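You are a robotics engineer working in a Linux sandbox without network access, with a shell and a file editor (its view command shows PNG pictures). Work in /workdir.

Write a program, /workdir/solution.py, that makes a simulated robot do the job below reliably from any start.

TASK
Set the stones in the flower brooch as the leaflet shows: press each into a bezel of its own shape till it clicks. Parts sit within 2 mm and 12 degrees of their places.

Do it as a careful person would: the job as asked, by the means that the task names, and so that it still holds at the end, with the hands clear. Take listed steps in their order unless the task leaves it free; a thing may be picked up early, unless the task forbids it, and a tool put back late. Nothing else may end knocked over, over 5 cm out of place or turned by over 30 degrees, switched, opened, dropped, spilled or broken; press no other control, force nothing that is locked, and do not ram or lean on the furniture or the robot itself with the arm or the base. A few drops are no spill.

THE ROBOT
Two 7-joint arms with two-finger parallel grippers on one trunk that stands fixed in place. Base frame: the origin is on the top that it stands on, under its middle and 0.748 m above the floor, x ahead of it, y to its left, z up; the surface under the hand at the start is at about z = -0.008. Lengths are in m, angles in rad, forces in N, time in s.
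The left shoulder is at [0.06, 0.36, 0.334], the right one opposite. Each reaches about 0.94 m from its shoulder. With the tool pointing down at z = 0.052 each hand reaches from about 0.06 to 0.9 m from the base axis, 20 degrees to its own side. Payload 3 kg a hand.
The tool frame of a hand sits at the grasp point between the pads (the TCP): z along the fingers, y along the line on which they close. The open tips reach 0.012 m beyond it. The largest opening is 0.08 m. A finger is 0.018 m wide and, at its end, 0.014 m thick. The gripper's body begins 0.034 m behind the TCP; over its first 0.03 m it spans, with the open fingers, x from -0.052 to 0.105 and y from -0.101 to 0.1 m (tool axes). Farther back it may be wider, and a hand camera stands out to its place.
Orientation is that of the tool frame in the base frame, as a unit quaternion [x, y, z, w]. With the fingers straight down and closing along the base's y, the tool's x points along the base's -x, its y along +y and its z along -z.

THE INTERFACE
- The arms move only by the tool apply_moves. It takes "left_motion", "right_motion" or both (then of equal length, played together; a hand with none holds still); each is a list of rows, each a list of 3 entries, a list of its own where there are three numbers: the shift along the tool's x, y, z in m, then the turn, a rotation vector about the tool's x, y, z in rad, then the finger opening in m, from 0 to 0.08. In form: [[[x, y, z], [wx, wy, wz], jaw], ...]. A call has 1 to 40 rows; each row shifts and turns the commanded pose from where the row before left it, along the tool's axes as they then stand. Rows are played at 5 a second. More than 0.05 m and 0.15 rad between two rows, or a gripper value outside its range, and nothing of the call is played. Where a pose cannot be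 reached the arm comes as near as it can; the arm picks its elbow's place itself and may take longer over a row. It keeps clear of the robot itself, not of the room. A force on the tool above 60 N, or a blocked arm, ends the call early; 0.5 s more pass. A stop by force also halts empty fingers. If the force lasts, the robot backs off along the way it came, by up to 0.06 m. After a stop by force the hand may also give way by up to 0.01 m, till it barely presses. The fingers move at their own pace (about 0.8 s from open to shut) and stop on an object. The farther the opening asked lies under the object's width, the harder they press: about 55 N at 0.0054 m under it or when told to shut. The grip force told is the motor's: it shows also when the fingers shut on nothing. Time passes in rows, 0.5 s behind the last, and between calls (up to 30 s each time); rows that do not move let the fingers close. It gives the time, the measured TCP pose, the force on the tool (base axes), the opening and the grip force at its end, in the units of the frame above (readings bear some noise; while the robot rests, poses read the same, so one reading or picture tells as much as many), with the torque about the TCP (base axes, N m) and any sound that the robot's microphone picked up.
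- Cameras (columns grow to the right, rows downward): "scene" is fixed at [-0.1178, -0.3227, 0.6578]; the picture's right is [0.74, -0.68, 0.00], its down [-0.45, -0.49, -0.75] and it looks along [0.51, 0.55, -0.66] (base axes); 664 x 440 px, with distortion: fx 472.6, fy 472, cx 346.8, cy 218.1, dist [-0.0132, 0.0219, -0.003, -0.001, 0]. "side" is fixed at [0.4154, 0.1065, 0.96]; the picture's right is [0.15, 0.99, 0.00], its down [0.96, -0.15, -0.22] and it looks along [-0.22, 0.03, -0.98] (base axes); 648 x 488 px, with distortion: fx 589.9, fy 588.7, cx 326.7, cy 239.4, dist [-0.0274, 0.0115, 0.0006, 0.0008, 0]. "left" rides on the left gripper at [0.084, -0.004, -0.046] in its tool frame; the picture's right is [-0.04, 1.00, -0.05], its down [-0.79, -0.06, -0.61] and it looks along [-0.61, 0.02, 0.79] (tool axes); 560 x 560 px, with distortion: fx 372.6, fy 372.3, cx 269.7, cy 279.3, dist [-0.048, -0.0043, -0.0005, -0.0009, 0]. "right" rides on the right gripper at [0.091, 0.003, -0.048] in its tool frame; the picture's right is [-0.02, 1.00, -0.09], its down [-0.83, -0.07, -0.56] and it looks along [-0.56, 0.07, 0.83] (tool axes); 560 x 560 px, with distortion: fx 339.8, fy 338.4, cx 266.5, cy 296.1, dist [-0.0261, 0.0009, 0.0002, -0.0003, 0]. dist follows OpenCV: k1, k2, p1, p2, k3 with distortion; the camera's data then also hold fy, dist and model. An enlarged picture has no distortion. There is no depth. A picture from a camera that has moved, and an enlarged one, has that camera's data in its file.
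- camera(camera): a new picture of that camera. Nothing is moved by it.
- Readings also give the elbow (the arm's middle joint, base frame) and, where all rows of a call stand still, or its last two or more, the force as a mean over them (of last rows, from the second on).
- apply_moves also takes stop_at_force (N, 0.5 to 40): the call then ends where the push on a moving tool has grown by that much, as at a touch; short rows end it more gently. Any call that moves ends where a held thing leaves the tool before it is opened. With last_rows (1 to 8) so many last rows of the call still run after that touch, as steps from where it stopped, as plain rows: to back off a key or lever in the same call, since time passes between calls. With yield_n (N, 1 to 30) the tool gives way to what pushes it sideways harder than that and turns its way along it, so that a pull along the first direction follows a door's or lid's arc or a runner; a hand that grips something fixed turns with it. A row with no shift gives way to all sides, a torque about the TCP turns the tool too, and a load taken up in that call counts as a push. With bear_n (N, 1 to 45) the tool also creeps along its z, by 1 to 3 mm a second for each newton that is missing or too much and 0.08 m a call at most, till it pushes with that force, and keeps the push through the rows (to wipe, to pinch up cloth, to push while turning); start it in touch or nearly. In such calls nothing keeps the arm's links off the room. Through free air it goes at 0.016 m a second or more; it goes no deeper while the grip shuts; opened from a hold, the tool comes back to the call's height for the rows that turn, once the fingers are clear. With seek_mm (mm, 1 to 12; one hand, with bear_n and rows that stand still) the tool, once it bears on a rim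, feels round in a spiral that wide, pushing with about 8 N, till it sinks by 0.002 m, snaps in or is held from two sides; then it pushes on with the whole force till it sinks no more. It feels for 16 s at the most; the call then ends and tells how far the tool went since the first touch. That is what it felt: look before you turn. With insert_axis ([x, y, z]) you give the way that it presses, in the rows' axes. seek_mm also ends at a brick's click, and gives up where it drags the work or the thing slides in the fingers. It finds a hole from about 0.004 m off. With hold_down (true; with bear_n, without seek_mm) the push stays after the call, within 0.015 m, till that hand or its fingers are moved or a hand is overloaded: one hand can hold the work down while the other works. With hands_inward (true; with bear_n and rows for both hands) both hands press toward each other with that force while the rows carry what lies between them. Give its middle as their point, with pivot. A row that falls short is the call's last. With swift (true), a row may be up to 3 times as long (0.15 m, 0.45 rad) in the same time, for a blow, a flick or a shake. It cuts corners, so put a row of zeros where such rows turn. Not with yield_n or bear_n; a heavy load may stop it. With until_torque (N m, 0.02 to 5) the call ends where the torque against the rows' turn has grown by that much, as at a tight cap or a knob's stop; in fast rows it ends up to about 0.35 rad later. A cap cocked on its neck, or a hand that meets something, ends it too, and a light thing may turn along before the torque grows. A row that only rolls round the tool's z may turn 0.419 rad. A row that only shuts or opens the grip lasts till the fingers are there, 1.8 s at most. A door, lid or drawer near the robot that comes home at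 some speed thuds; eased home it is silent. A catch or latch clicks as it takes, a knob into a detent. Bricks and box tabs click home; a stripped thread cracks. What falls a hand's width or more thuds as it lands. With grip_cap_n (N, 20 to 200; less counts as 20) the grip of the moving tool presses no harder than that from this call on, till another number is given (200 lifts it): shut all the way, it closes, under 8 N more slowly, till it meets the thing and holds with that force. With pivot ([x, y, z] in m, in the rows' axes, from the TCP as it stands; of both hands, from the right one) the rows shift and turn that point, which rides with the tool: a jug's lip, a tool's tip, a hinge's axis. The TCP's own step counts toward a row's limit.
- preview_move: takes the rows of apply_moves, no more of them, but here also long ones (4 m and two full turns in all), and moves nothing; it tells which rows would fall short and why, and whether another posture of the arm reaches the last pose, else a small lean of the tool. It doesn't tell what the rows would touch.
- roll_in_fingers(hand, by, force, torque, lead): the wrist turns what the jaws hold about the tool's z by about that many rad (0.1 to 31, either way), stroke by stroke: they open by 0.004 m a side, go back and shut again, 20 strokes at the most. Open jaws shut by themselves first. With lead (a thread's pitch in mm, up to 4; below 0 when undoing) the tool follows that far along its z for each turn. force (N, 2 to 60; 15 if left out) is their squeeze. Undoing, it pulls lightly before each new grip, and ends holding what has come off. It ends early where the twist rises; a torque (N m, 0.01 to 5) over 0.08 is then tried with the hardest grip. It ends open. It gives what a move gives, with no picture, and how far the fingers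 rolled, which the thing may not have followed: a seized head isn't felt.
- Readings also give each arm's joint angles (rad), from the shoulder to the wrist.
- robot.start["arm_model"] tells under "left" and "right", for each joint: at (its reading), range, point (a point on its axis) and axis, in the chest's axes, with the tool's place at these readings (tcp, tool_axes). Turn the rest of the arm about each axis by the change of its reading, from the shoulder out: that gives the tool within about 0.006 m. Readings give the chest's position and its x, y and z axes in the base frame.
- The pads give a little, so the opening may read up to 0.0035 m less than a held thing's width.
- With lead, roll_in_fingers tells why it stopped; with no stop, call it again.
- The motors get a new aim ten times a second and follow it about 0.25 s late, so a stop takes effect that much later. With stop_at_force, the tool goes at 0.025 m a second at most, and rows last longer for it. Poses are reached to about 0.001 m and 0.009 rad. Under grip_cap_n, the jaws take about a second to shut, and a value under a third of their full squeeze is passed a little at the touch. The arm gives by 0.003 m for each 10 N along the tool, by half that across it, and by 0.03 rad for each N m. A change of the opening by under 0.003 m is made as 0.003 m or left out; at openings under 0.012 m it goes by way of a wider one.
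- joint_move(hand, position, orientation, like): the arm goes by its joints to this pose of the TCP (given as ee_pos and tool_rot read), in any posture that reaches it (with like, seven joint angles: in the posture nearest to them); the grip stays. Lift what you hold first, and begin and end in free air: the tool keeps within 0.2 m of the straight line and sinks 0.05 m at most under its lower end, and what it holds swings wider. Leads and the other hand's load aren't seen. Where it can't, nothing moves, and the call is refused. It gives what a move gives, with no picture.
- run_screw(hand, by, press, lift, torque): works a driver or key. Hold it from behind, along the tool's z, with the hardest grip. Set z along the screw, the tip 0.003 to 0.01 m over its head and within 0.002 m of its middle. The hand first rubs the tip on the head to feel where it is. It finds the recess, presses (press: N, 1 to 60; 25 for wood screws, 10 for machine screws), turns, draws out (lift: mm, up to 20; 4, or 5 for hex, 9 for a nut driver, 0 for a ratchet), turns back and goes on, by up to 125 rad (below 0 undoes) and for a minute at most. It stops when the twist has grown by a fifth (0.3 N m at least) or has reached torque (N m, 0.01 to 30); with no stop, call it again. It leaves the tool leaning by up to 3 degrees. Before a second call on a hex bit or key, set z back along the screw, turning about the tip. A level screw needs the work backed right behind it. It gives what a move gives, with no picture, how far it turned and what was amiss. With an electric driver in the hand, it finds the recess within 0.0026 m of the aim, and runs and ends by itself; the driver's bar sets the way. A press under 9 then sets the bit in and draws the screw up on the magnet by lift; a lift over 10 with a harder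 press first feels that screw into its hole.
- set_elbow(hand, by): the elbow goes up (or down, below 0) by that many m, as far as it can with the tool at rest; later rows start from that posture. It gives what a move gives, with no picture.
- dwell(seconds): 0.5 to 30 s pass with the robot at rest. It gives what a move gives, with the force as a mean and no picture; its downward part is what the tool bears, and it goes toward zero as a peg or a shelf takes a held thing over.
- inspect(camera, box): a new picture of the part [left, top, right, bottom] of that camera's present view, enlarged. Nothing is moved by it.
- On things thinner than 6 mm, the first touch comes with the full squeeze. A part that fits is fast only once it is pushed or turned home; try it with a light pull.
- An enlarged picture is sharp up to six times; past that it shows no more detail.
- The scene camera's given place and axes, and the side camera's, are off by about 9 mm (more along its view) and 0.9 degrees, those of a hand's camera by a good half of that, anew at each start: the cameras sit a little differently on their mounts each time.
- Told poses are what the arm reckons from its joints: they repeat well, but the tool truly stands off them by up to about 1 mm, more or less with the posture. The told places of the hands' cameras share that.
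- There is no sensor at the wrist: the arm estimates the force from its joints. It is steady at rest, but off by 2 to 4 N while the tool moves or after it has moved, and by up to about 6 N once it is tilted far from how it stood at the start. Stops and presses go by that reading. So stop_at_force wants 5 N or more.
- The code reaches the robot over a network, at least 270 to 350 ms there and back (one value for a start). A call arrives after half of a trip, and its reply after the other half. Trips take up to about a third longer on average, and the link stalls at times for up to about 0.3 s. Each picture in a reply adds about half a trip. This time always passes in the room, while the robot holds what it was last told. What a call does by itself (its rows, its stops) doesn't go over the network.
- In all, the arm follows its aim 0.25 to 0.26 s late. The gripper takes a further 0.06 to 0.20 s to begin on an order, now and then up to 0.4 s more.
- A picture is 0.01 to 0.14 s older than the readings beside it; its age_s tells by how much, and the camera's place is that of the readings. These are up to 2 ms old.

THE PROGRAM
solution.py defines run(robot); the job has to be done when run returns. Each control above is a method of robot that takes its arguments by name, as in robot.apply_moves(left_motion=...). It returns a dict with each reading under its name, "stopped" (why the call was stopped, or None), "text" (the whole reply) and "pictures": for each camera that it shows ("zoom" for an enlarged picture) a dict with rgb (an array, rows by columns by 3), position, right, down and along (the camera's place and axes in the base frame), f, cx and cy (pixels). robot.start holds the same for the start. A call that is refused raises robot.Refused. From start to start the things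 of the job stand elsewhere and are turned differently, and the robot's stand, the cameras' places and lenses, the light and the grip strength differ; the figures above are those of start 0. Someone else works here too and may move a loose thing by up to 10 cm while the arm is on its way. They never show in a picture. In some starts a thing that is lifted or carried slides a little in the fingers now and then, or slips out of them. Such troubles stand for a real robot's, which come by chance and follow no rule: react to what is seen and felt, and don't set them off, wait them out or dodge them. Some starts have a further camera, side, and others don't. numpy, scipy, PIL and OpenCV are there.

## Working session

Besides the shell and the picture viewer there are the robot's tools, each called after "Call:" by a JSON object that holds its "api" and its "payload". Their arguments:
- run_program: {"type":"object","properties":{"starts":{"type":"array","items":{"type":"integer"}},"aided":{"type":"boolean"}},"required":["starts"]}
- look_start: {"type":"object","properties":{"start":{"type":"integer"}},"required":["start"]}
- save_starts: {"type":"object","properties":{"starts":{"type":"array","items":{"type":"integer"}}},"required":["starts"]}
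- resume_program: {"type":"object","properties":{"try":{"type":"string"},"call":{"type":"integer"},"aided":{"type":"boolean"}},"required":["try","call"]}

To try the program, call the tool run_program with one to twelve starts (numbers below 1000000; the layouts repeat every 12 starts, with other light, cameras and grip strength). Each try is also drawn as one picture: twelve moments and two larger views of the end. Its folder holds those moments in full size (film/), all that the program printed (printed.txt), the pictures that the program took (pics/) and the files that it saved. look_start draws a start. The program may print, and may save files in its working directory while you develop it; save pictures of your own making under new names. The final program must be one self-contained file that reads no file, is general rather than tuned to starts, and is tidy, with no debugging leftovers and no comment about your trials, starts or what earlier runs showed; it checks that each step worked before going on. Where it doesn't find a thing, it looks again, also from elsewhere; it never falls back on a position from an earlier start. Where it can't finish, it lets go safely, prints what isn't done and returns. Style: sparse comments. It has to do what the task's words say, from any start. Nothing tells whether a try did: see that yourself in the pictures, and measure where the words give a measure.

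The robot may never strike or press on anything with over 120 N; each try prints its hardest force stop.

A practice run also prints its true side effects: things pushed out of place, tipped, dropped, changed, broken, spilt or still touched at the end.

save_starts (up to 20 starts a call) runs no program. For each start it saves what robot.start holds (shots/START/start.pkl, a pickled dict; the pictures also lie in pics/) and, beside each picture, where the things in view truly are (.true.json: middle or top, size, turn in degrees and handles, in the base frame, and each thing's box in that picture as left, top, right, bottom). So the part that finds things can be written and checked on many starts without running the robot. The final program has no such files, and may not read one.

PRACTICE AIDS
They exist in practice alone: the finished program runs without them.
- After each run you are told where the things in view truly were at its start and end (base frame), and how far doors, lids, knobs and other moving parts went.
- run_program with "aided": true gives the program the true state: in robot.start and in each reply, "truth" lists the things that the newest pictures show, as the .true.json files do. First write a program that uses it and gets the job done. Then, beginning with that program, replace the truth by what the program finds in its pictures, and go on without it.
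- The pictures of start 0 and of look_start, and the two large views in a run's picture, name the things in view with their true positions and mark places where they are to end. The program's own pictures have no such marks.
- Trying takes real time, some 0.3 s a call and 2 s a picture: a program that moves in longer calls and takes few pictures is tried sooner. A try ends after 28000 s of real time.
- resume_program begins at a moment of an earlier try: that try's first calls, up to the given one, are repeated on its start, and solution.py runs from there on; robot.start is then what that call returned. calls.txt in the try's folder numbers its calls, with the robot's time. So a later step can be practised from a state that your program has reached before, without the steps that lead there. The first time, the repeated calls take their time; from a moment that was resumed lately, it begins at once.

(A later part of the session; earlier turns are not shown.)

View /workdir/tmp/p5_2411.png

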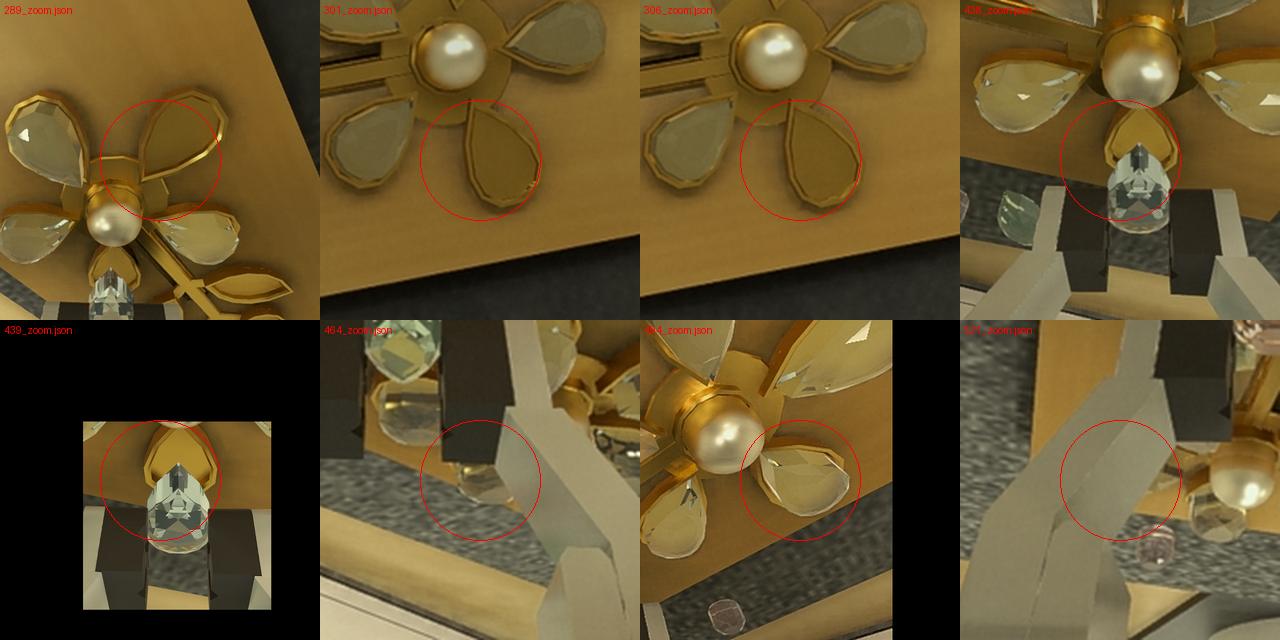

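Call:
{"api": "run_program", "payload": {"starts": [50004,61013,72026,83031,94048,105053,216066,327079,438080,549093,660106,771119], "aided": false}}

```text
start 50004: the program ran to its end; ended at 932 s after 547 calls; force stops 0; side effects: none; picture: runs/037_start50004/film.png
truly, at the start (base frame, m): blue petal stone middle [0.447, 0.024, -0.003], turned -119.0 degrees; blue petal stone middle [0.103, 0.241, -0.003], turned -159.0 degrees; blue petal stone middle [0.351, -0.029, 0.009], turned -164.0 degrees; blue petal stone middle [0.418, 0.073, -0.003], turned -164.0 degrees; blue petal stone middle [0.349, 0.188, 0.009], turned 92.0 degrees; green leaf stone middle [0.356, 0.083, 0.009], turned -124.0 degrees; green leaf stone middle [0.365, 0.276, 0.009], turned -146.0 degrees; pink bud stone middle [0.218, 0.045, 0.009], turned 146.0 degrees; pink bud stone middle [0.107, -0.045, -0.003], turned -47.0 degrees; brooch pearl middle [0.215, 0.204, 0.011], turned -60.0 degrees; pink tiara crystal middle [0.389, -0.178, 0.008], turned -46.0 degrees; green tiara crystal middle [0.393, -0.226, 0.008], turned -66.0 degrees; leaflet middle [0.648, -0.316, 0.127], turned -81.0 degrees; leaflet middle [0.579, 0.139, 0.127], turned -87.0 degrees; round tiara pearl middle [0.349, -0.23, 0.009], turned -86.0 degrees; round tiara pearl middle [0.303, -0.189, 0.009], turned -86.0 degrees
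truly, at the end (base frame, m): blue petal stone middle [0.3, 0.15, 0.026], turned -159.0 degrees; blue petal stone middle [0.262, 0.118, 0.026], turned 58.0 degrees; blue petal stone middle [0.274, 0.166, 0.026], turned -86.0 degrees; blue petal stone middle [0.251, 0.147, 0.026], turned -15.0 degrees; blue petal stone middle [0.293, 0.121, 0.026], turned 129.0 degrees; green leaf stone middle [0.298, 0.085, 0.026], turned -36.0 degrees; green leaf stone middle [0.262, 0.082, 0.026], turned -136.0 degrees; pink bud stone middle [0.269, 0.057, 0.026], turned 94.0 degrees; pink bud stone middle [0.295, 0.059, 0.026], turned 34.0 degrees; brooch pearl middle [0.276, 0.141, 0.028], turned -84.0 degrees; leaflet middle [0.648, -0.316, 0.127], turned -81.0 degrees; purple cloth middle [0.423, 0.726, 0.015], its own corners [[0.414, 0.737, -0.008], [0.392, 0.629, 0.004], [0.386, 0.68, 0.048], [0.488, 0.845, -0.008]], 26% lying open; green tiara crystal middle [0.393, -0.226, 0.008], turned -66.0 degrees; pink tiara crystal middle [0.389, -0.178, 0.008], turned -46.0 degrees; round tiara pearl middle [0.349, -0.23, 0.009], turned -86.0 degrees
petal: a move was cut short
petal: the stone slipped out of the fingers
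petal: a move was cut short
petal: no stone shows where one was expected
petal: a short move was cut short
petal: a short move was cut short
petal: a short move was cut short
petal: a pose is out of reach
petal: a short move was cut short
all stones are set

start 61013: the program ran to its end; ended at 2020 s after 983 calls; force stops 0; side effects: none; picture: runs/037_start61013/film.png
truly, at the start (base frame, m): blue petal stone middle [0.49, 0.156, 0.005], turned -98.0 degrees; blue petal stone middle [0.279, 0.549, 0.005], turned -173.0 degrees; blue petal stone middle [0.446, 0.057, 0.005], turned -116.0 degrees; blue petal stone middle [0.23, 0.426, 0.005], turned 123.0 degrees; blue petal stone middle [0.319, 0.087, 0.005], turned 140.0 degrees; green leaf stone middle [0.165, 0.237, 0.005], turned 45.0 degrees; green leaf stone middle [0.483, 0.428, 0.017], turned -163.0 degrees; pink bud stone middle [0.22, 0.283, 0.005], turned 169.0 degrees; pink bud stone middle [0.256, 0.385, 0.005], turned 168.0 degrees; brooch pearl middle [0.385, 0.378, 0.018], turned -59.0 degrees; leaflet middle [0.675, 0.282, 0.135], turned -107.0 degrees; leaflet middle [0.596, -0.208, 0.135], turned -103.0 degrees; brooch frame middle [0.347, 0.292, 0.025], turned -103.0 degrees; pink tiara crystal middle [0.376, 0.025, 0.017], turned -63.0 degrees; black project board middle [0.366, 0.288, 0.012], turned -103.0 degrees; green tiara crystal middle [0.365, -0.024, 0.017], turned -83.0 degrees
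truly, at the end (base frame, m): blue petal stone middle [0.332, 0.328, 0.032], turned -32.0 degrees; blue petal stone middle [0.362, 0.293, 0.032], turned 112.0 degrees; blue petal stone middle [0.358, 0.339, 0.032], turned -104.0 degrees; blue petal stone middle [0.377, 0.317, 0.032], turned -176.0 degrees; blue petal stone middle [0.334, 0.299, 0.032], turned 40.0 degrees; green leaf stone middle [0.131, 0.256, 0.005], turned -10.0 degrees; green leaf stone middle [0.357, 0.26, 0.032], turned -53.0 degrees; pink bud stone middle [0.22, 0.283, 0.005], turned 169.0 degrees; pink bud stone middle [0.256, 0.385, 0.005], turned 168.0 degrees; brooch pearl middle [0.353, 0.315, 0.033], turned 113.0 degrees; leaflet middle [0.596, -0.208, 0.135], turned -103.0 degrees
pearl: the stone has shifted in the fingers
petal: no stone shows where one was expected
leaf: the stone slipped out of the fingers
leaf: no stone shows where one was expected
leaf: no stone shows where one was expected
leaf: no stone shows where one was expected
leaf: a pose is out of reach
leaf: a pose is out of reach
leaf: a pose is out of reach
leaf: a pose is out of reach
leaf: a pose is out of reach
leaf: a pose is out of reach
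leaf: a pose is out of reach
leaf: a pose is out of reach
leaf: a pose is out of reach
leaf: a pose is out of reach
leaf: a pose is out of reach
leaf: a pose is out of reach
leaf: a pose is out of reach
leaf: a pose is out of reach
leaf: a pose is out of reach
leaf: a pose is out of reach
leaf: a pose is out of reach
leaf: a pose is out of reach
leaf: a pose is out of reach
leaf: a pose is out of reach
leaf: a pose is out of reach
leaf: a pose is out of reach
leaf: a pose is out of reach
leaf: a pose is out of reach
leaf: a pose is out of reach
leaf: a pose is out of reach
leaf: a pose is out of reach
leaf: a pose is out of reach
leaf: a pose is out of reach
leaf: a pose is out of reach
leaf: a pose is out of reach
leaf: a pose is out of reach
leaf: a pose is out of reach
leaf: a pose is out of reach
not set: leaf, bud, bud

start 72026: the program ran to its end; ended at 557 s after 361 calls; force stops 0; side effects: none; picture: runs/037_start72026/film.png
truly, at the start (base frame, m): blue petal stone middle [0.23, 0.081, 0.012], turned 5.0 degrees; blue petal stone middle [0.365, 0.25, 0.012], turned -140.0 degrees; blue petal stone middle [0.396, 0.046, 0.012], turned 40.0 degrees; blue petal stone middle [0.173, 0.034, 0.0], turned 23.0 degrees; blue petal stone middle [0.403, 0.24, 0.012], turned 159.0 degrees; green leaf stone middle [0.078, 0.103, 0.0], turned -107.0 degrees; green leaf stone middle [0.37, 0.164, 0.012], turned -169.0 degrees; pink bud stone middle [0.065, 0.209, 0.0], turned 35.0 degrees; pink bud stone middle [0.163, 0.188, 0.0], turned -154.0 degrees; brooch pearl middle [0.33, 0.387, 0.001], turned 2.0 degrees; leaflet middle [0.632, 0.162, 0.125], turned -85.0 degrees; leaflet middle [0.656, -0.285, 0.125], turned -78.0 degrees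; pink tiara crystal middle [0.393, -0.138, 0.011], turned -38.0 degrees; green tiara crystal middle [0.403, -0.184, 0.011], turned -58.0 degrees; round tiara pearl middle [0.361, -0.194, 0.012], turned -78.0 degrees; purple cloth middle [0.433, 0.727, 0.018], its own corners [[0.423, 0.737, -0.005], [0.403, 0.629, 0.007], [0.395, 0.681, 0.051], [0.497, 0.846, -0.005]], 26% lying open
truly, at the end (base frame, m): blue petal stone middle [0.269, 0.149, 0.028], turned -15.0 degrees; blue petal stone middle [0.316, 0.152, 0.028], turned -158.0 degrees; blue petal stone middle [0.28, 0.122, 0.028], turned 58.0 degrees; blue petal stone middle [0.291, 0.168, 0.028], turned -86.0 degrees; blue petal stone middle [0.309, 0.124, 0.028], turned 131.0 degrees; green leaf stone middle [0.314, 0.09, 0.028], turned 143.0 degrees; green leaf stone middle [0.28, 0.088, 0.028], turned -137.0 degrees; pink bud stone middle [0.286, 0.064, 0.028], turned 124.0 degrees; pink bud stone middle [0.311, 0.065, 0.028], turned -86.0 degrees; brooch pearl middle [0.293, 0.143, 0.029], turned 5.0 degrees; leaflet middle [0.656, -0.285, 0.125], turned -78.0 degrees; purple cloth middle [0.433, 0.727, 0.018], its own corners [[0.423, 0.737, -0.005], [0.403, 0.629, 0.007], [0.395, 0.681, 0.051], [0.497, 0.846, -0.005]], 26% lying open; green tiara crystal middle [0.403, -0.184, 0.011], turned -58.0 degrees; round tiara pearl middle [0.361, -0.194, 0.012], turned -78.0 degrees; pink tiara crystal middle [0.393, -0.138, 0.011], turned -38.0 degrees; blue project board middle [0.367, -0.312, 0.004], turned -78.0 degrees
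all stones are set

start 83031: the program ran to its end; ended at 651 s after 401 calls; force stops 0; side effects: none; picture: runs/037_start83031/film.png
truly, at the start (base frame, m): blue petal stone middle [0.208, -0.054, 0.015], turned -48.0 degrees; blue petal stone middle [0.206, 0.219, 0.002], turned -53.0 degrees; blue petal stone middle [0.423, 0.212, 0.015], turned -19.0 degrees; blue petal stone middle [0.295, -0.076, 0.015], turned -161.0 degrees; blue petal stone middle [0.115, 0.099, 0.002], turned 146.0 degrees; green leaf stone middle [0.342, -0.092, 0.015], turned 109.0 degrees; green leaf stone middle [0.086, 0.146, 0.002], turned 140.0 degrees; pink bud stone middle [0.397, 0.229, 0.015], turned 141.0 degrees; pink bud stone middle [0.437, 0.057, 0.002], turned -27.0 degrees; brooch pearl middle [0.2, 0.139, 0.004], turned -48.0 degrees; leaflet middle [0.572, 0.077, 0.132], turned -93.0 degrees; pink tiara crystal middle [0.387, -0.185, 0.013], turned -54.0 degrees; purple cloth middle [0.519, 0.686, 0.02], its own corners [[0.511, 0.697, -0.003], [0.474, 0.594, 0.009], [0.475, 0.646, 0.053], [0.6, 0.794, -0.003]], 26% lying open; green tiara crystal middle [0.383, -0.232, 0.013], turned -74.0 degrees; leaflet middle [0.603, -0.365, 0.132], turned -94.0 degrees; round tiara pearl middle [0.34, -0.23, 0.014], turned -94.0 degrees
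truly, at the end (base frame, m): blue petal stone middle [0.268, 0.114, 0.032], turned -23.0 degrees; blue petal stone middle [0.294, 0.13, 0.032], turned -95.0 degrees; blue petal stone middle [0.275, 0.084, 0.032], turned 49.0 degrees; blue petal stone middle [0.317, 0.11, 0.032], turned -166.0 degrees; blue petal stone middle [0.305, 0.081, 0.032], turned 121.0 degrees; green leaf stone middle [0.305, 0.045, 0.032], turned 135.0 degrees; green leaf stone middle [0.269, 0.048, 0.032], turned 35.0 degrees; pink bud stone middle [0.272, 0.022, 0.032], turned 144.0 degrees; pink bud stone middle [0.298, 0.02, 0.032], turned 24.0 degrees; brooch pearl middle [0.292, 0.104, 0.033], turned -52.0 degrees; leaflet middle [0.603, -0.365, 0.132], turned -94.0 degrees; green tiara crystal middle [0.383, -0.232, 0.013], turned -74.0 degrees; pink tiara crystal middle [0.387, -0.185, 0.013], turned -54.0 degrees; round tiara pearl middle [0.34, -0.23, 0.014], turned -94.0 degrees; purple cloth middle [0.519, 0.686, 0.02], its own corners [[0.511, 0.697, -0.003], [0.474, 0.594, 0.009], [0.475, 0.646, 0.053], [0.6, 0.794, -0.003]], 26% lying open
all stones are set

start 94048: the program ran to its end; ended at 615 s after 408 calls; force stops 0; side effects: none; picture: runs/037_start94048/film.png
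truly, at the start (base frame, m): blue petal stone middle [0.186, 0.172, -0.003], turned -63.0 degrees; blue petal stone middle [0.431, 0.159, 0.01], turned 98.0 degrees; blue petal stone middle [0.491, -0.101, -0.003], turned -33.0 degrees; blue petal stone middle [0.164, 0.009, -0.003], turned 55.0 degrees; blue petal stone middle [0.411, -0.039, 0.01], turned 114.0 degrees; green leaf stone middle [0.475, 0.161, -0.003], turned -113.0 degrees; green leaf stone middle [0.189, 0.093, -0.003], turned -68.0 degrees; pink bud stone middle [0.452, 0.023, -0.003], turned -115.0 degrees; pink bud stone middle [0.425, 0.117, 0.01], turned 26.0 degrees; brooch pearl middle [0.421, 0.248, 0.011], turned -137.0 degrees; leaflet middle [0.606, 0.185, 0.121], turned -96.0 degrees; leaflet middle [0.599, -0.361, 0.121], turned -95.0 degrees; brooch frame middle [0.315, 0.124, 0.019], turned -98.0 degrees; black project board middle [0.336, 0.123, 0.005], turned -98.0 degrees; pink tiara crystal middle [0.369, -0.158, 0.008], turned -62.0 degrees; green tiara crystal middle [0.359, -0.207, 0.008], turned -82.0 degrees
truly, at the end (base frame, m): blue petal stone middle [0.321, 0.177, 0.026], turned -97.0 degrees; blue petal stone middle [0.33, 0.128, 0.026], turned 119.0 degrees; blue petal stone middle [0.294, 0.162, 0.026], turned -25.0 degrees; blue petal stone middle [0.3, 0.131, 0.026], turned 48.0 degrees; blue petal stone middle [0.343, 0.156, 0.026], turned -169.0 degrees; green leaf stone middle [0.292, 0.096, 0.026], turned -148.0 degrees; green leaf stone middle [0.329, 0.091, 0.026], turned -47.0 degrees; pink bud stone middle [0.321, 0.066, 0.026], turned -68.0 degrees; pink bud stone middle [0.294, 0.069, 0.026], turned 22.0 degrees; brooch pearl middle [0.318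, 0.151, 0.028], turned -146.0 degrees; leaflet middle [0.599, -0.361, 0.121], turned -95.0 degrees; green tiara crystal middle [0.359, -0.207, 0.008], turned -82.0 degrees; pink tiara crystal middle [0.369, -0.158, 0.008], turned -62.0 degrees
all stones are set

start 105053: the program ran to its end; ended at 861 s after 523 calls; force stops 0; side effects: none; picture: runs/037_start105053/film.png
truly, at the start (base frame, m): blue petal stone middle [0.49, 0.156, 0.005], turned -98.0 degrees; blue petal stone middle [0.279, 0.549, 0.005], turned -173.0 degrees; blue petal stone middle [0.446, 0.057, 0.005], turned -116.0 degrees; blue petal stone middle [0.23, 0.426, 0.005], turned 123.0 degrees; blue petal stone middle [0.319, 0.087, 0.005], turned 140.0 degrees; green leaf stone middle [0.165, 0.237, 0.005], turned 45.0 degrees; green leaf stone middle [0.483, 0.429, 0.017], turned -163.0 degrees; pink bud stone middle [0.22, 0.283, 0.005], turned 169.0 degrees; pink bud stone middle [0.256, 0.385, 0.005], turned 168.0 degrees; brooch pearl middle [0.385, 0.378, 0.018], turned -59.0 degrees; leaflet middle [0.596, -0.207, 0.135], turned -103.0 degrees; leaflet middle [0.675, 0.282, 0.135], turned -107.0 degrees; pink tiara crystal middle [0.376, 0.025, 0.017], turned -63.0 degrees; brooch frame middle [0.347, 0.292, 0.025], turned -103.0 degrees; green tiara crystal middle [0.365, -0.024, 0.017], turned -83.0 degrees; black project board middle [0.366, 0.289, 0.012], turned -103.0 degrees
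truly, at the end (base frame, m): blue petal stone middle [0.331, 0.328, 0.032], turned -31.0 degrees; blue petal stone middle [0.376, 0.317, 0.032], turned -176.0 degrees; blue petal stone middle [0.358, 0.339, 0.032], turned -103.0 degrees; blue petal stone middle [0.334, 0.3, 0.032], turned 41.0 degrees; blue petal stone middle [0.362, 0.293, 0.032], turned 112.0 degrees; green leaf stone middle [0.324, 0.268, 0.032], turned -153.0 degrees; green leaf stone middle [0.357, 0.26, 0.032], turned -54.0 degrees; pink bud stone middle [0.322, 0.243, 0.032], turned 167.0 degrees; pink bud stone middle [0.347, 0.237, 0.032], turned 138.0 degrees; brooch pearl middle [0.352, 0.315, 0.033], turned 144.0 degrees; leaflet middle [0.596, -0.207, 0.135], turned -103.0 degrees
pearl: no stone shows where one was expected
all stones are set

start 216066: the program ran to its end; ended at 613 s after 393 calls; force stops 0; side effects: none; picture: runs/037_start216066/film.png
truly, at the start (base frame, m): blue petal stone middle [0.491, 0.199, -0.002], turned -37.0 degrees; blue petal stone middle [0.196, 0.34, -0.002], turned 137.0 degrees; blue petal stone middle [0.25, 0.181, 0.009], turned -164.0 degrees; blue petal stone middle [0.429, 0.366, 0.009], turned -143.0 degrees; blue petal stone middle [0.479, 0.125, -0.002], turned -8.0 degrees; green leaf stone middle [0.493, 0.244, -0.002], turned -9.0 degrees; green leaf stone middle [0.362, 0.164, 0.009], turned 44.0 degrees; pink bud stone middle [0.178, 0.2, -0.002], turned 160.0 degrees; pink bud stone middle [0.088, 0.153, -0.002], turned 80.0 degrees; brooch pearl middle [0.488, 0.295, -0.001], turned -37.0 degrees; leaflet middle [0.653, 0.286, 0.128], turned -96.0 degrees; pink tiara crystal middle [0.335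, -0.008, 0.009], turned -43.0 degrees; green tiara crystal middle [0.341, -0.057, 0.009], turned -63.0 degrees; leaflet middle [0.636, -0.202, 0.128], turned -90.0 degrees; brooch frame middle [0.319, 0.265, 0.018], turned -92.0 degrees; black project board middle [0.338, 0.265, 0.005], turned -92.0 degrees
truly, at the end (base frame, m): blue petal stone middle [0.334, 0.269, 0.025], turned 124.0 degrees; blue petal stone middle [0.344, 0.297, 0.025], turned -164.0 degrees; blue petal stone middle [0.297, 0.299, 0.025], turned -19.0 degrees; blue petal stone middle [0.321, 0.315, 0.025], turned -92.0 degrees; blue petal stone middle [0.305, 0.271, 0.025], turned 51.0 degrees; green leaf stone middle [0.301, 0.236, 0.025], turned 38.0 degrees; green leaf stone middle [0.335, 0.235, 0.025], turned -42.0 degrees; pink bud stone middle [0.304, 0.212, 0.025], turned 148.0 degrees; pink bud stone middle [0.33, 0.211, 0.025], turned 27.0 degrees; brooch pearl middle [0.32, 0.29, 0.027], turned -8.0 degrees; leaflet middle [0.636, -0.202, 0.128], turned -90.0 degrees; large blue tiara crystal middle [0.376, -0.295, 0.01], turned -23.0 degrees
all stones are set

start 327079: the program ran to its end; ended at 591 s after 372 calls; force stops 0; side effects: none; picture: runs/037_start327079/film.png
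truly, at the start (base frame, m): blue petal stone middle [0.096, 0.111, 0.002], turned -175.0 degrees; blue petal stone middle [0.017, 0.148, 0.002], turned 80.0 degrees; blue petal stone middle [0.354, 0.056, 0.014], turned -157.0 degrees; blue petal stone middle [0.291, 0.275, 0.002], turned -6.0 degrees; blue petal stone middle [0.11, 0.157, 0.002], turned -89.0 degrees; green leaf stone middle [0.387, 0.016, 0.014], turned 9.0 degrees; green leaf stone middle [0.368, 0.14, 0.014], turned 85.0 degrees; pink bud stone middle [0.462, 0.231, 0.002], turned -4.0 degrees; pink bud stone middle [0.357, -0.068, 0.014], turned -82.0 degrees; brooch pearl middle [0.151, 0.125, 0.003], turned 140.0 degrees; leaflet middle [0.631, -0.336, 0.129], turned -89.0 degrees; leaflet middle [0.611, 0.101, 0.129], turned -86.0 degrees; pink tiara crystal middle [0.446, -0.233, 0.014], turned -70.0 degrees; purple cloth middle [0.453, 0.703, 0.02], its own corners [[0.444, 0.714, -0.002], [0.417, 0.608, 0.009], [0.413, 0.66, 0.053], [0.525, 0.818, -0.002]], 26% lying open; green tiara crystal middle [0.429, -0.28, 0.014], turned -90.0 degrees; round tiara pearl middle [0.36, -0.206, 0.015], turned -110.0 degrees
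truly, at the end (base frame, m): blue petal stone middle [0.291, 0.074, 0.029], turned 125.0 degrees; blue petal stone middle [0.263, 0.074, 0.029], turned 54.0 degrees; blue petal stone middle [0.255, 0.101, 0.029], turned -18.0 degrees; blue petal stone middle [0.277, 0.117, 0.029], turned -90.0 degrees; blue petal stone middle [0.3, 0.101, 0.029], turned -162.0 degrees; green leaf stone middle [0.261, 0.041, 0.029], turned 40.0 degrees; green leaf stone middle [0.294, 0.041, 0.029], turned 139.0 degrees; pink bud stone middle [0.265, 0.017, 0.029], turned 119.0 degrees; pink bud stone middle [0.29, 0.017, 0.029], turned -60.0 degrees; brooch pearl middle [0.277, 0.093, 0.03], turned 107.0 degrees; leaflet middle [0.631, -0.336, 0.129], turned -89.0 degrees; pink tiara crystal middle [0.446, -0.233, 0.014], turned -70.0 degrees; purple cloth middle [0.453, 0.703, 0.02], its own corners [[0.444, 0.714, -0.002], [0.417, 0.608, 0.009], [0.413, 0.66, 0.053], [0.525, 0.818, -0.002]], 26% lying open; green tiara crystal middle [0.429, -0.28, 0.014], turned -90.0 degrees; round tiara pearl middle [0.386, -0.264, 0.015], turned -110.0 degrees; round tiara pearl middle [0.36, -0.206, 0.015], turned -110.0 degrees
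all stones are set

start 438080: the program ran to its end; ended at 602 s after 399 calls; force stops 0; side effects: none; picture: runs/037_start438080/film.png
truly, at the start (base frame, m): blue petal stone middle [0.354, 0.114, 0.017], turned -46.0 degrees; blue petal stone middle [0.293, 0.285, 0.017], turned -175.0 degrees; blue petal stone middle [0.32, 0.214, 0.017], turned 53.0 degrees; blue petal stone middle [0.187, -0.059, 0.017], turned 148.0 degrees; blue petal stone middle [0.087, 0.197, 0.005], turned 107.0 degrees; green leaf stone middle [0.168, 0.124, 0.017], turned -42.0 degrees; green leaf stone middle [0.225, -0.037, 0.017], turned 110.0 degrees; pink bud stone middle [0.098, 0.063, 0.005], turned -43.0 degrees; pink bud stone middle [0.265, -0.089, 0.005], turned 166.0 degrees; brooch pearl middle [0.305, 0.04, 0.018], turned -55.0 degrees; leaflet middle [0.55, 0.17, 0.128], turned -88.0 degrees; leaflet middle [0.565, -0.355, 0.128], turned -94.0 degrees; purple cloth middle [0.462, 0.72, 0.023], its own corners [[0.453, 0.731, 0.0], [0.419, 0.627, 0.012], [0.418, 0.679, 0.056], [0.541, 0.83, 0.0]], 26% lying open; pink tiara crystal middle [0.309, -0.143, 0.016], turned -53.0 degrees; green tiara crystal middle [0.307, -0.191, 0.016], turned -73.0 degrees; round tiara pearl middle [0.263, -0.189, 0.017], turned -93.0 degrees
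truly, at the end (base frame, m): blue petal stone middle [0.241, 0.168, 0.032], turned -92.0 degrees; blue petal stone middle [0.264, 0.15, 0.032], turned -164.0 degrees; blue petal stone middle [0.217, 0.152, 0.032], turned -20.0 degrees; blue petal stone middle [0.254, 0.123, 0.032], turned 123.0 degrees; blue petal stone middle [0.225, 0.124, 0.032], turned 52.0 degrees; green leaf stone middle [0.222, 0.09, 0.032], turned 37.0 degrees; green leaf stone middle [0.256, 0.089, 0.032], turned 138.0 degrees; pink bud stone middle [0.225, 0.066, 0.032], turned -3.0 degrees; pink bud stone middle [0.25, 0.065, 0.032], turned 118.0 degrees; brooch pearl middle [0.241, 0.143, 0.034], turned -56.0 degrees; leaflet middle [0.565, -0.355, 0.128], turned -94.0 degrees; purple cloth middle [0.462, 0.72, 0.023], its own corners [[0.453, 0.731, 0.0], [0.419, 0.627, 0.012], [0.418, 0.679, 0.056], [0.541, 0.83, 0.0]], 26% lying open
petal: no stone shows where one was expected
all stones are set

start 549093: the program ran to its end; ended at 760 s after 467 calls; force stops 0; side effects: none; picture: runs/037_start549093/film.png
truly, at the start (base frame, m): blue petal stone middle [0.379, 0.054, 0.014], turned 122.0 degrees; blue petal stone middle [0.49, 0.163, 0.001], turned 46.0 degrees; blue petal stone middle [0.466, 0.067, 0.001], turned 26.0 degrees; blue petal stone middle [0.424, 0.008, 0.014], turned 76.0 degrees; blue petal stone middle [0.328, 0.209, 0.014], turned 9.0 degrees; green leaf stone middle [0.484, 0.12, 0.001], turned 136.0 degrees; green leaf stone middle [0.193, 0.255, 0.001], turned 17.0 degrees; pink bud stone middle [0.393, 0.0, 0.014], turned 41.0 degrees; pink bud stone middle [0.397, 0.148, 0.014], turned 22.0 degrees; brooch pearl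 middle [0.458, 0.259, 0.016], turned 168.0 degrees; leaflet middle [0.622, 0.094, 0.131], turned -99.0 degrees; purple cloth middle [0.587, 0.692, 0.019], its own corners [[0.58, 0.704, -0.004], [0.537, 0.603, 0.008], [0.541, 0.655, 0.052], [0.674, 0.796, -0.004]], 26% lying open; leaflet middle [0.575, -0.367, 0.131], turned -91.0 degrees; pink tiara crystal middle [0.368, -0.157, 0.012], turned -58.0 degrees; brooch frame middle [0.319, 0.105, 0.023], turned -98.0 degrees
truly, at the end (base frame, m): blue petal stone middle [0.335, 0.108, 0.031], turned 119.0 degrees; blue petal stone middle [0.304, 0.112, 0.031], turned 47.0 degrees; blue petal stone middle [0.348, 0.136, 0.031], turned -169.0 degrees; blue petal stone middle [0.298, 0.143, 0.031], turned -25.0 degrees; blue petal stone middle [0.325, 0.158, 0.031], turned -97.0 degrees; green leaf stone middle [0.296, 0.076, 0.031], turned 32.0 degrees; green leaf stone middle [0.333, 0.072, 0.031], turned -48.0 degrees; pink bud stone middle [0.325, 0.046, 0.031], turned -7.0 degrees; pink bud stone middle [0.298, 0.049, 0.031], turned -8.0 degrees; brooch pearl middle [0.322, 0.131, 0.032], turned 163.0 degrees; leaflet middle [0.575, -0.367, 0.131], turned -91.0 degrees; green tiara crystal middle [0.362, -0.204, 0.012], turned -78.0 degrees; pink tiara crystal middle [0.368, -0.157, 0.012], turned -58.0 degrees; round tiara pearl middle [0.319, -0.199, 0.013], turned -98.0 degrees
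all stones are set

start 660106: the program ran to its end; ended at 751 s after 461 calls; force stops 0; side effects: none; picture: runs/037_start660106/film.png
truly, at the start (base frame, m): blue petal stone middle [0.28, 0.397, 0.01], turned 148.0 degrees; blue petal stone middle [0.392, 0.561, -0.002], turned -68.0 degrees; blue petal stone middle [0.344, 0.147, 0.01], turned -32.0 degrees; blue petal stone middle [0.459, 0.334, 0.01], turned 103.0 degrees; blue petal stone middle [0.263, 0.235, 0.01], turned 91.0 degrees; green leaf stone middle [0.405, 0.471, 0.01], turned 75.0 degrees; green leaf stone middle [0.182, 0.158, -0.002], turned 109.0 degrees; pink bud stone middle [0.381, 0.395, 0.01], turned 159.0 degrees; pink bud stone middle [0.484, 0.188, -0.002], turned 3.0 degrees; brooch pearl middle [0.273, 0.334, 0.011], turned -177.0 degrees; leaflet middle [0.569, -0.153, 0.129], turned -108.0 degrees; pink tiara crystal middle [0.376, 0.051, 0.01], turned -62.0 degrees; leaflet middle [0.706, 0.336, 0.129], turned -102.0 degrees; green tiara crystal middle [0.366, 0.002, 0.01], turned -82.0 degrees; brooch frame middle [0.338, 0.306, 0.018], turned -104.0 degrees; black project board middle [0.357, 0.303, 0.006], turned -104.0 degrees
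truly, at the end (base frame, m): blue petal stone middle [0.323, 0.342, 0.026], turned -32.0 degrees; blue petal stone middle [0.349, 0.353, 0.026], turned -103.0 degrees; blue petal stone middle [0.353, 0.307, 0.026], turned 112.0 degrees; blue petal stone middle [0.368, 0.331, 0.026], turned -176.0 degrees; blue petal stone middle [0.325, 0.314, 0.026], turned 40.0 degrees; green leaf stone middle [0.314, 0.282, 0.026], turned 26.0 degrees; green leaf stone middle [0.347, 0.274, 0.026], turned 126.0 degrees; pink bud stone middle [0.337, 0.251, 0.026], turned 166.0 degrees; pink bud stone middle [0.313, 0.257, 0.026], turned 106.0 degrees; brooch pearl middle [0.343, 0.33, 0.027], turned 168.0 degrees; leaflet middle [0.569, -0.153, 0.129], turned -108.0 degrees; large blue tiara crystal middle [0.318, -0.236, 0.011], turned -42.0 degrees
petal: no stone shows where one was expected
all stones are set

start 771119: the program ran to its end; ended at 745 s after 435 calls; force stops 0; side effects: none; picture: runs/037_start771119/film.png
truly, at the start (base frame, m): blue petal stone middle [0.303, -0.044, 0.015], turned -75.0 degrees; blue petal stone middle [0.07, 0.053, 0.002], turned -15.0 degrees; blue petal stone middle [0.367, -0.06, 0.015], turned 85.0 degrees; blue petal stone middle [0.284, 0.241, 0.015], turned 29.0 degrees; blue petal stone middle [0.111, 0.197, 0.002], turned -84.0 degrees; green leaf stone middle [0.229, -0.11, 0.015], turned 178.0 degrees; green leaf stone middle [0.338, 0.11, 0.015], turned 50.0 degrees; pink bud stone middle [0.345, 0.083, 0.015], turned 87.0 degrees; pink bud stone middle [0.218, 0.222, 0.015], turned -105.0 degrees; brooch pearl middle [0.302, 0.332, 0.003], turned -119.0 degrees; leaflet middle [0.525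, 0.229, 0.129], turned -87.0 degrees; leaflet middle [0.682, -0.258, 0.129], turned -77.0 degrees; pink tiara crystal middle [0.405, -0.166, 0.012], turned -32.0 degrees; green tiara crystal middle [0.42, -0.211, 0.012], turned -52.0 degrees; round tiara pearl middle [0.378, -0.226, 0.013], turned -72.0 degrees; round tiara pearl middle [0.323, -0.196, 0.013], turned -72.0 degrees
truly, at the end (base frame, m): blue petal stone middle [0.232, 0.13, 0.032], turned -77.0 degrees; blue petal stone middle [0.211, 0.106, 0.032], turned -5.0 degrees; blue petal stone middle [0.259, 0.086, 0.032], turned 139.0 degrees; blue petal stone middle [0.227, 0.079, 0.032], turned 67.0 degrees; blue petal stone middle [0.262, 0.118, 0.032], turned -149.0 degrees; green leaf stone middle [0.27, 0.05, 0.032], turned 153.0 degrees; green leaf stone middle [0.233, 0.042, 0.032], turned 53.0 degrees; pink bud stone middle [0.244, 0.016, 0.032], turned -168.0 degrees; pink bud stone middle [0.271, 0.022, 0.032], turned -47.0 degrees; brooch pearl middle [0.238, 0.104, 0.034], turned -4.0 degrees; leaflet middle [0.682, -0.258, 0.129], turned -77.0 degrees; purple cloth middle [0.292, 0.721, 0.019], its own corners [[0.28, 0.73, -0.003], [0.276, 0.62, 0.008], [0.261, 0.67, 0.052], [0.337, 0.849, -0.003]], 26% lying open; green tiara crystal middle [0.42, -0.211, 0.012], turned -52.0 degrees; round tiara pearl middle [0.378, -0.226, 0.013], turned -72.0 degrees; pink tiara crystal middle [0.405, -0.166, 0.012], turned -32.0 degrees; green tiara crystal middle [0.332, -0.24, 0.012], turned -32.0 degrees
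all stones are set
```

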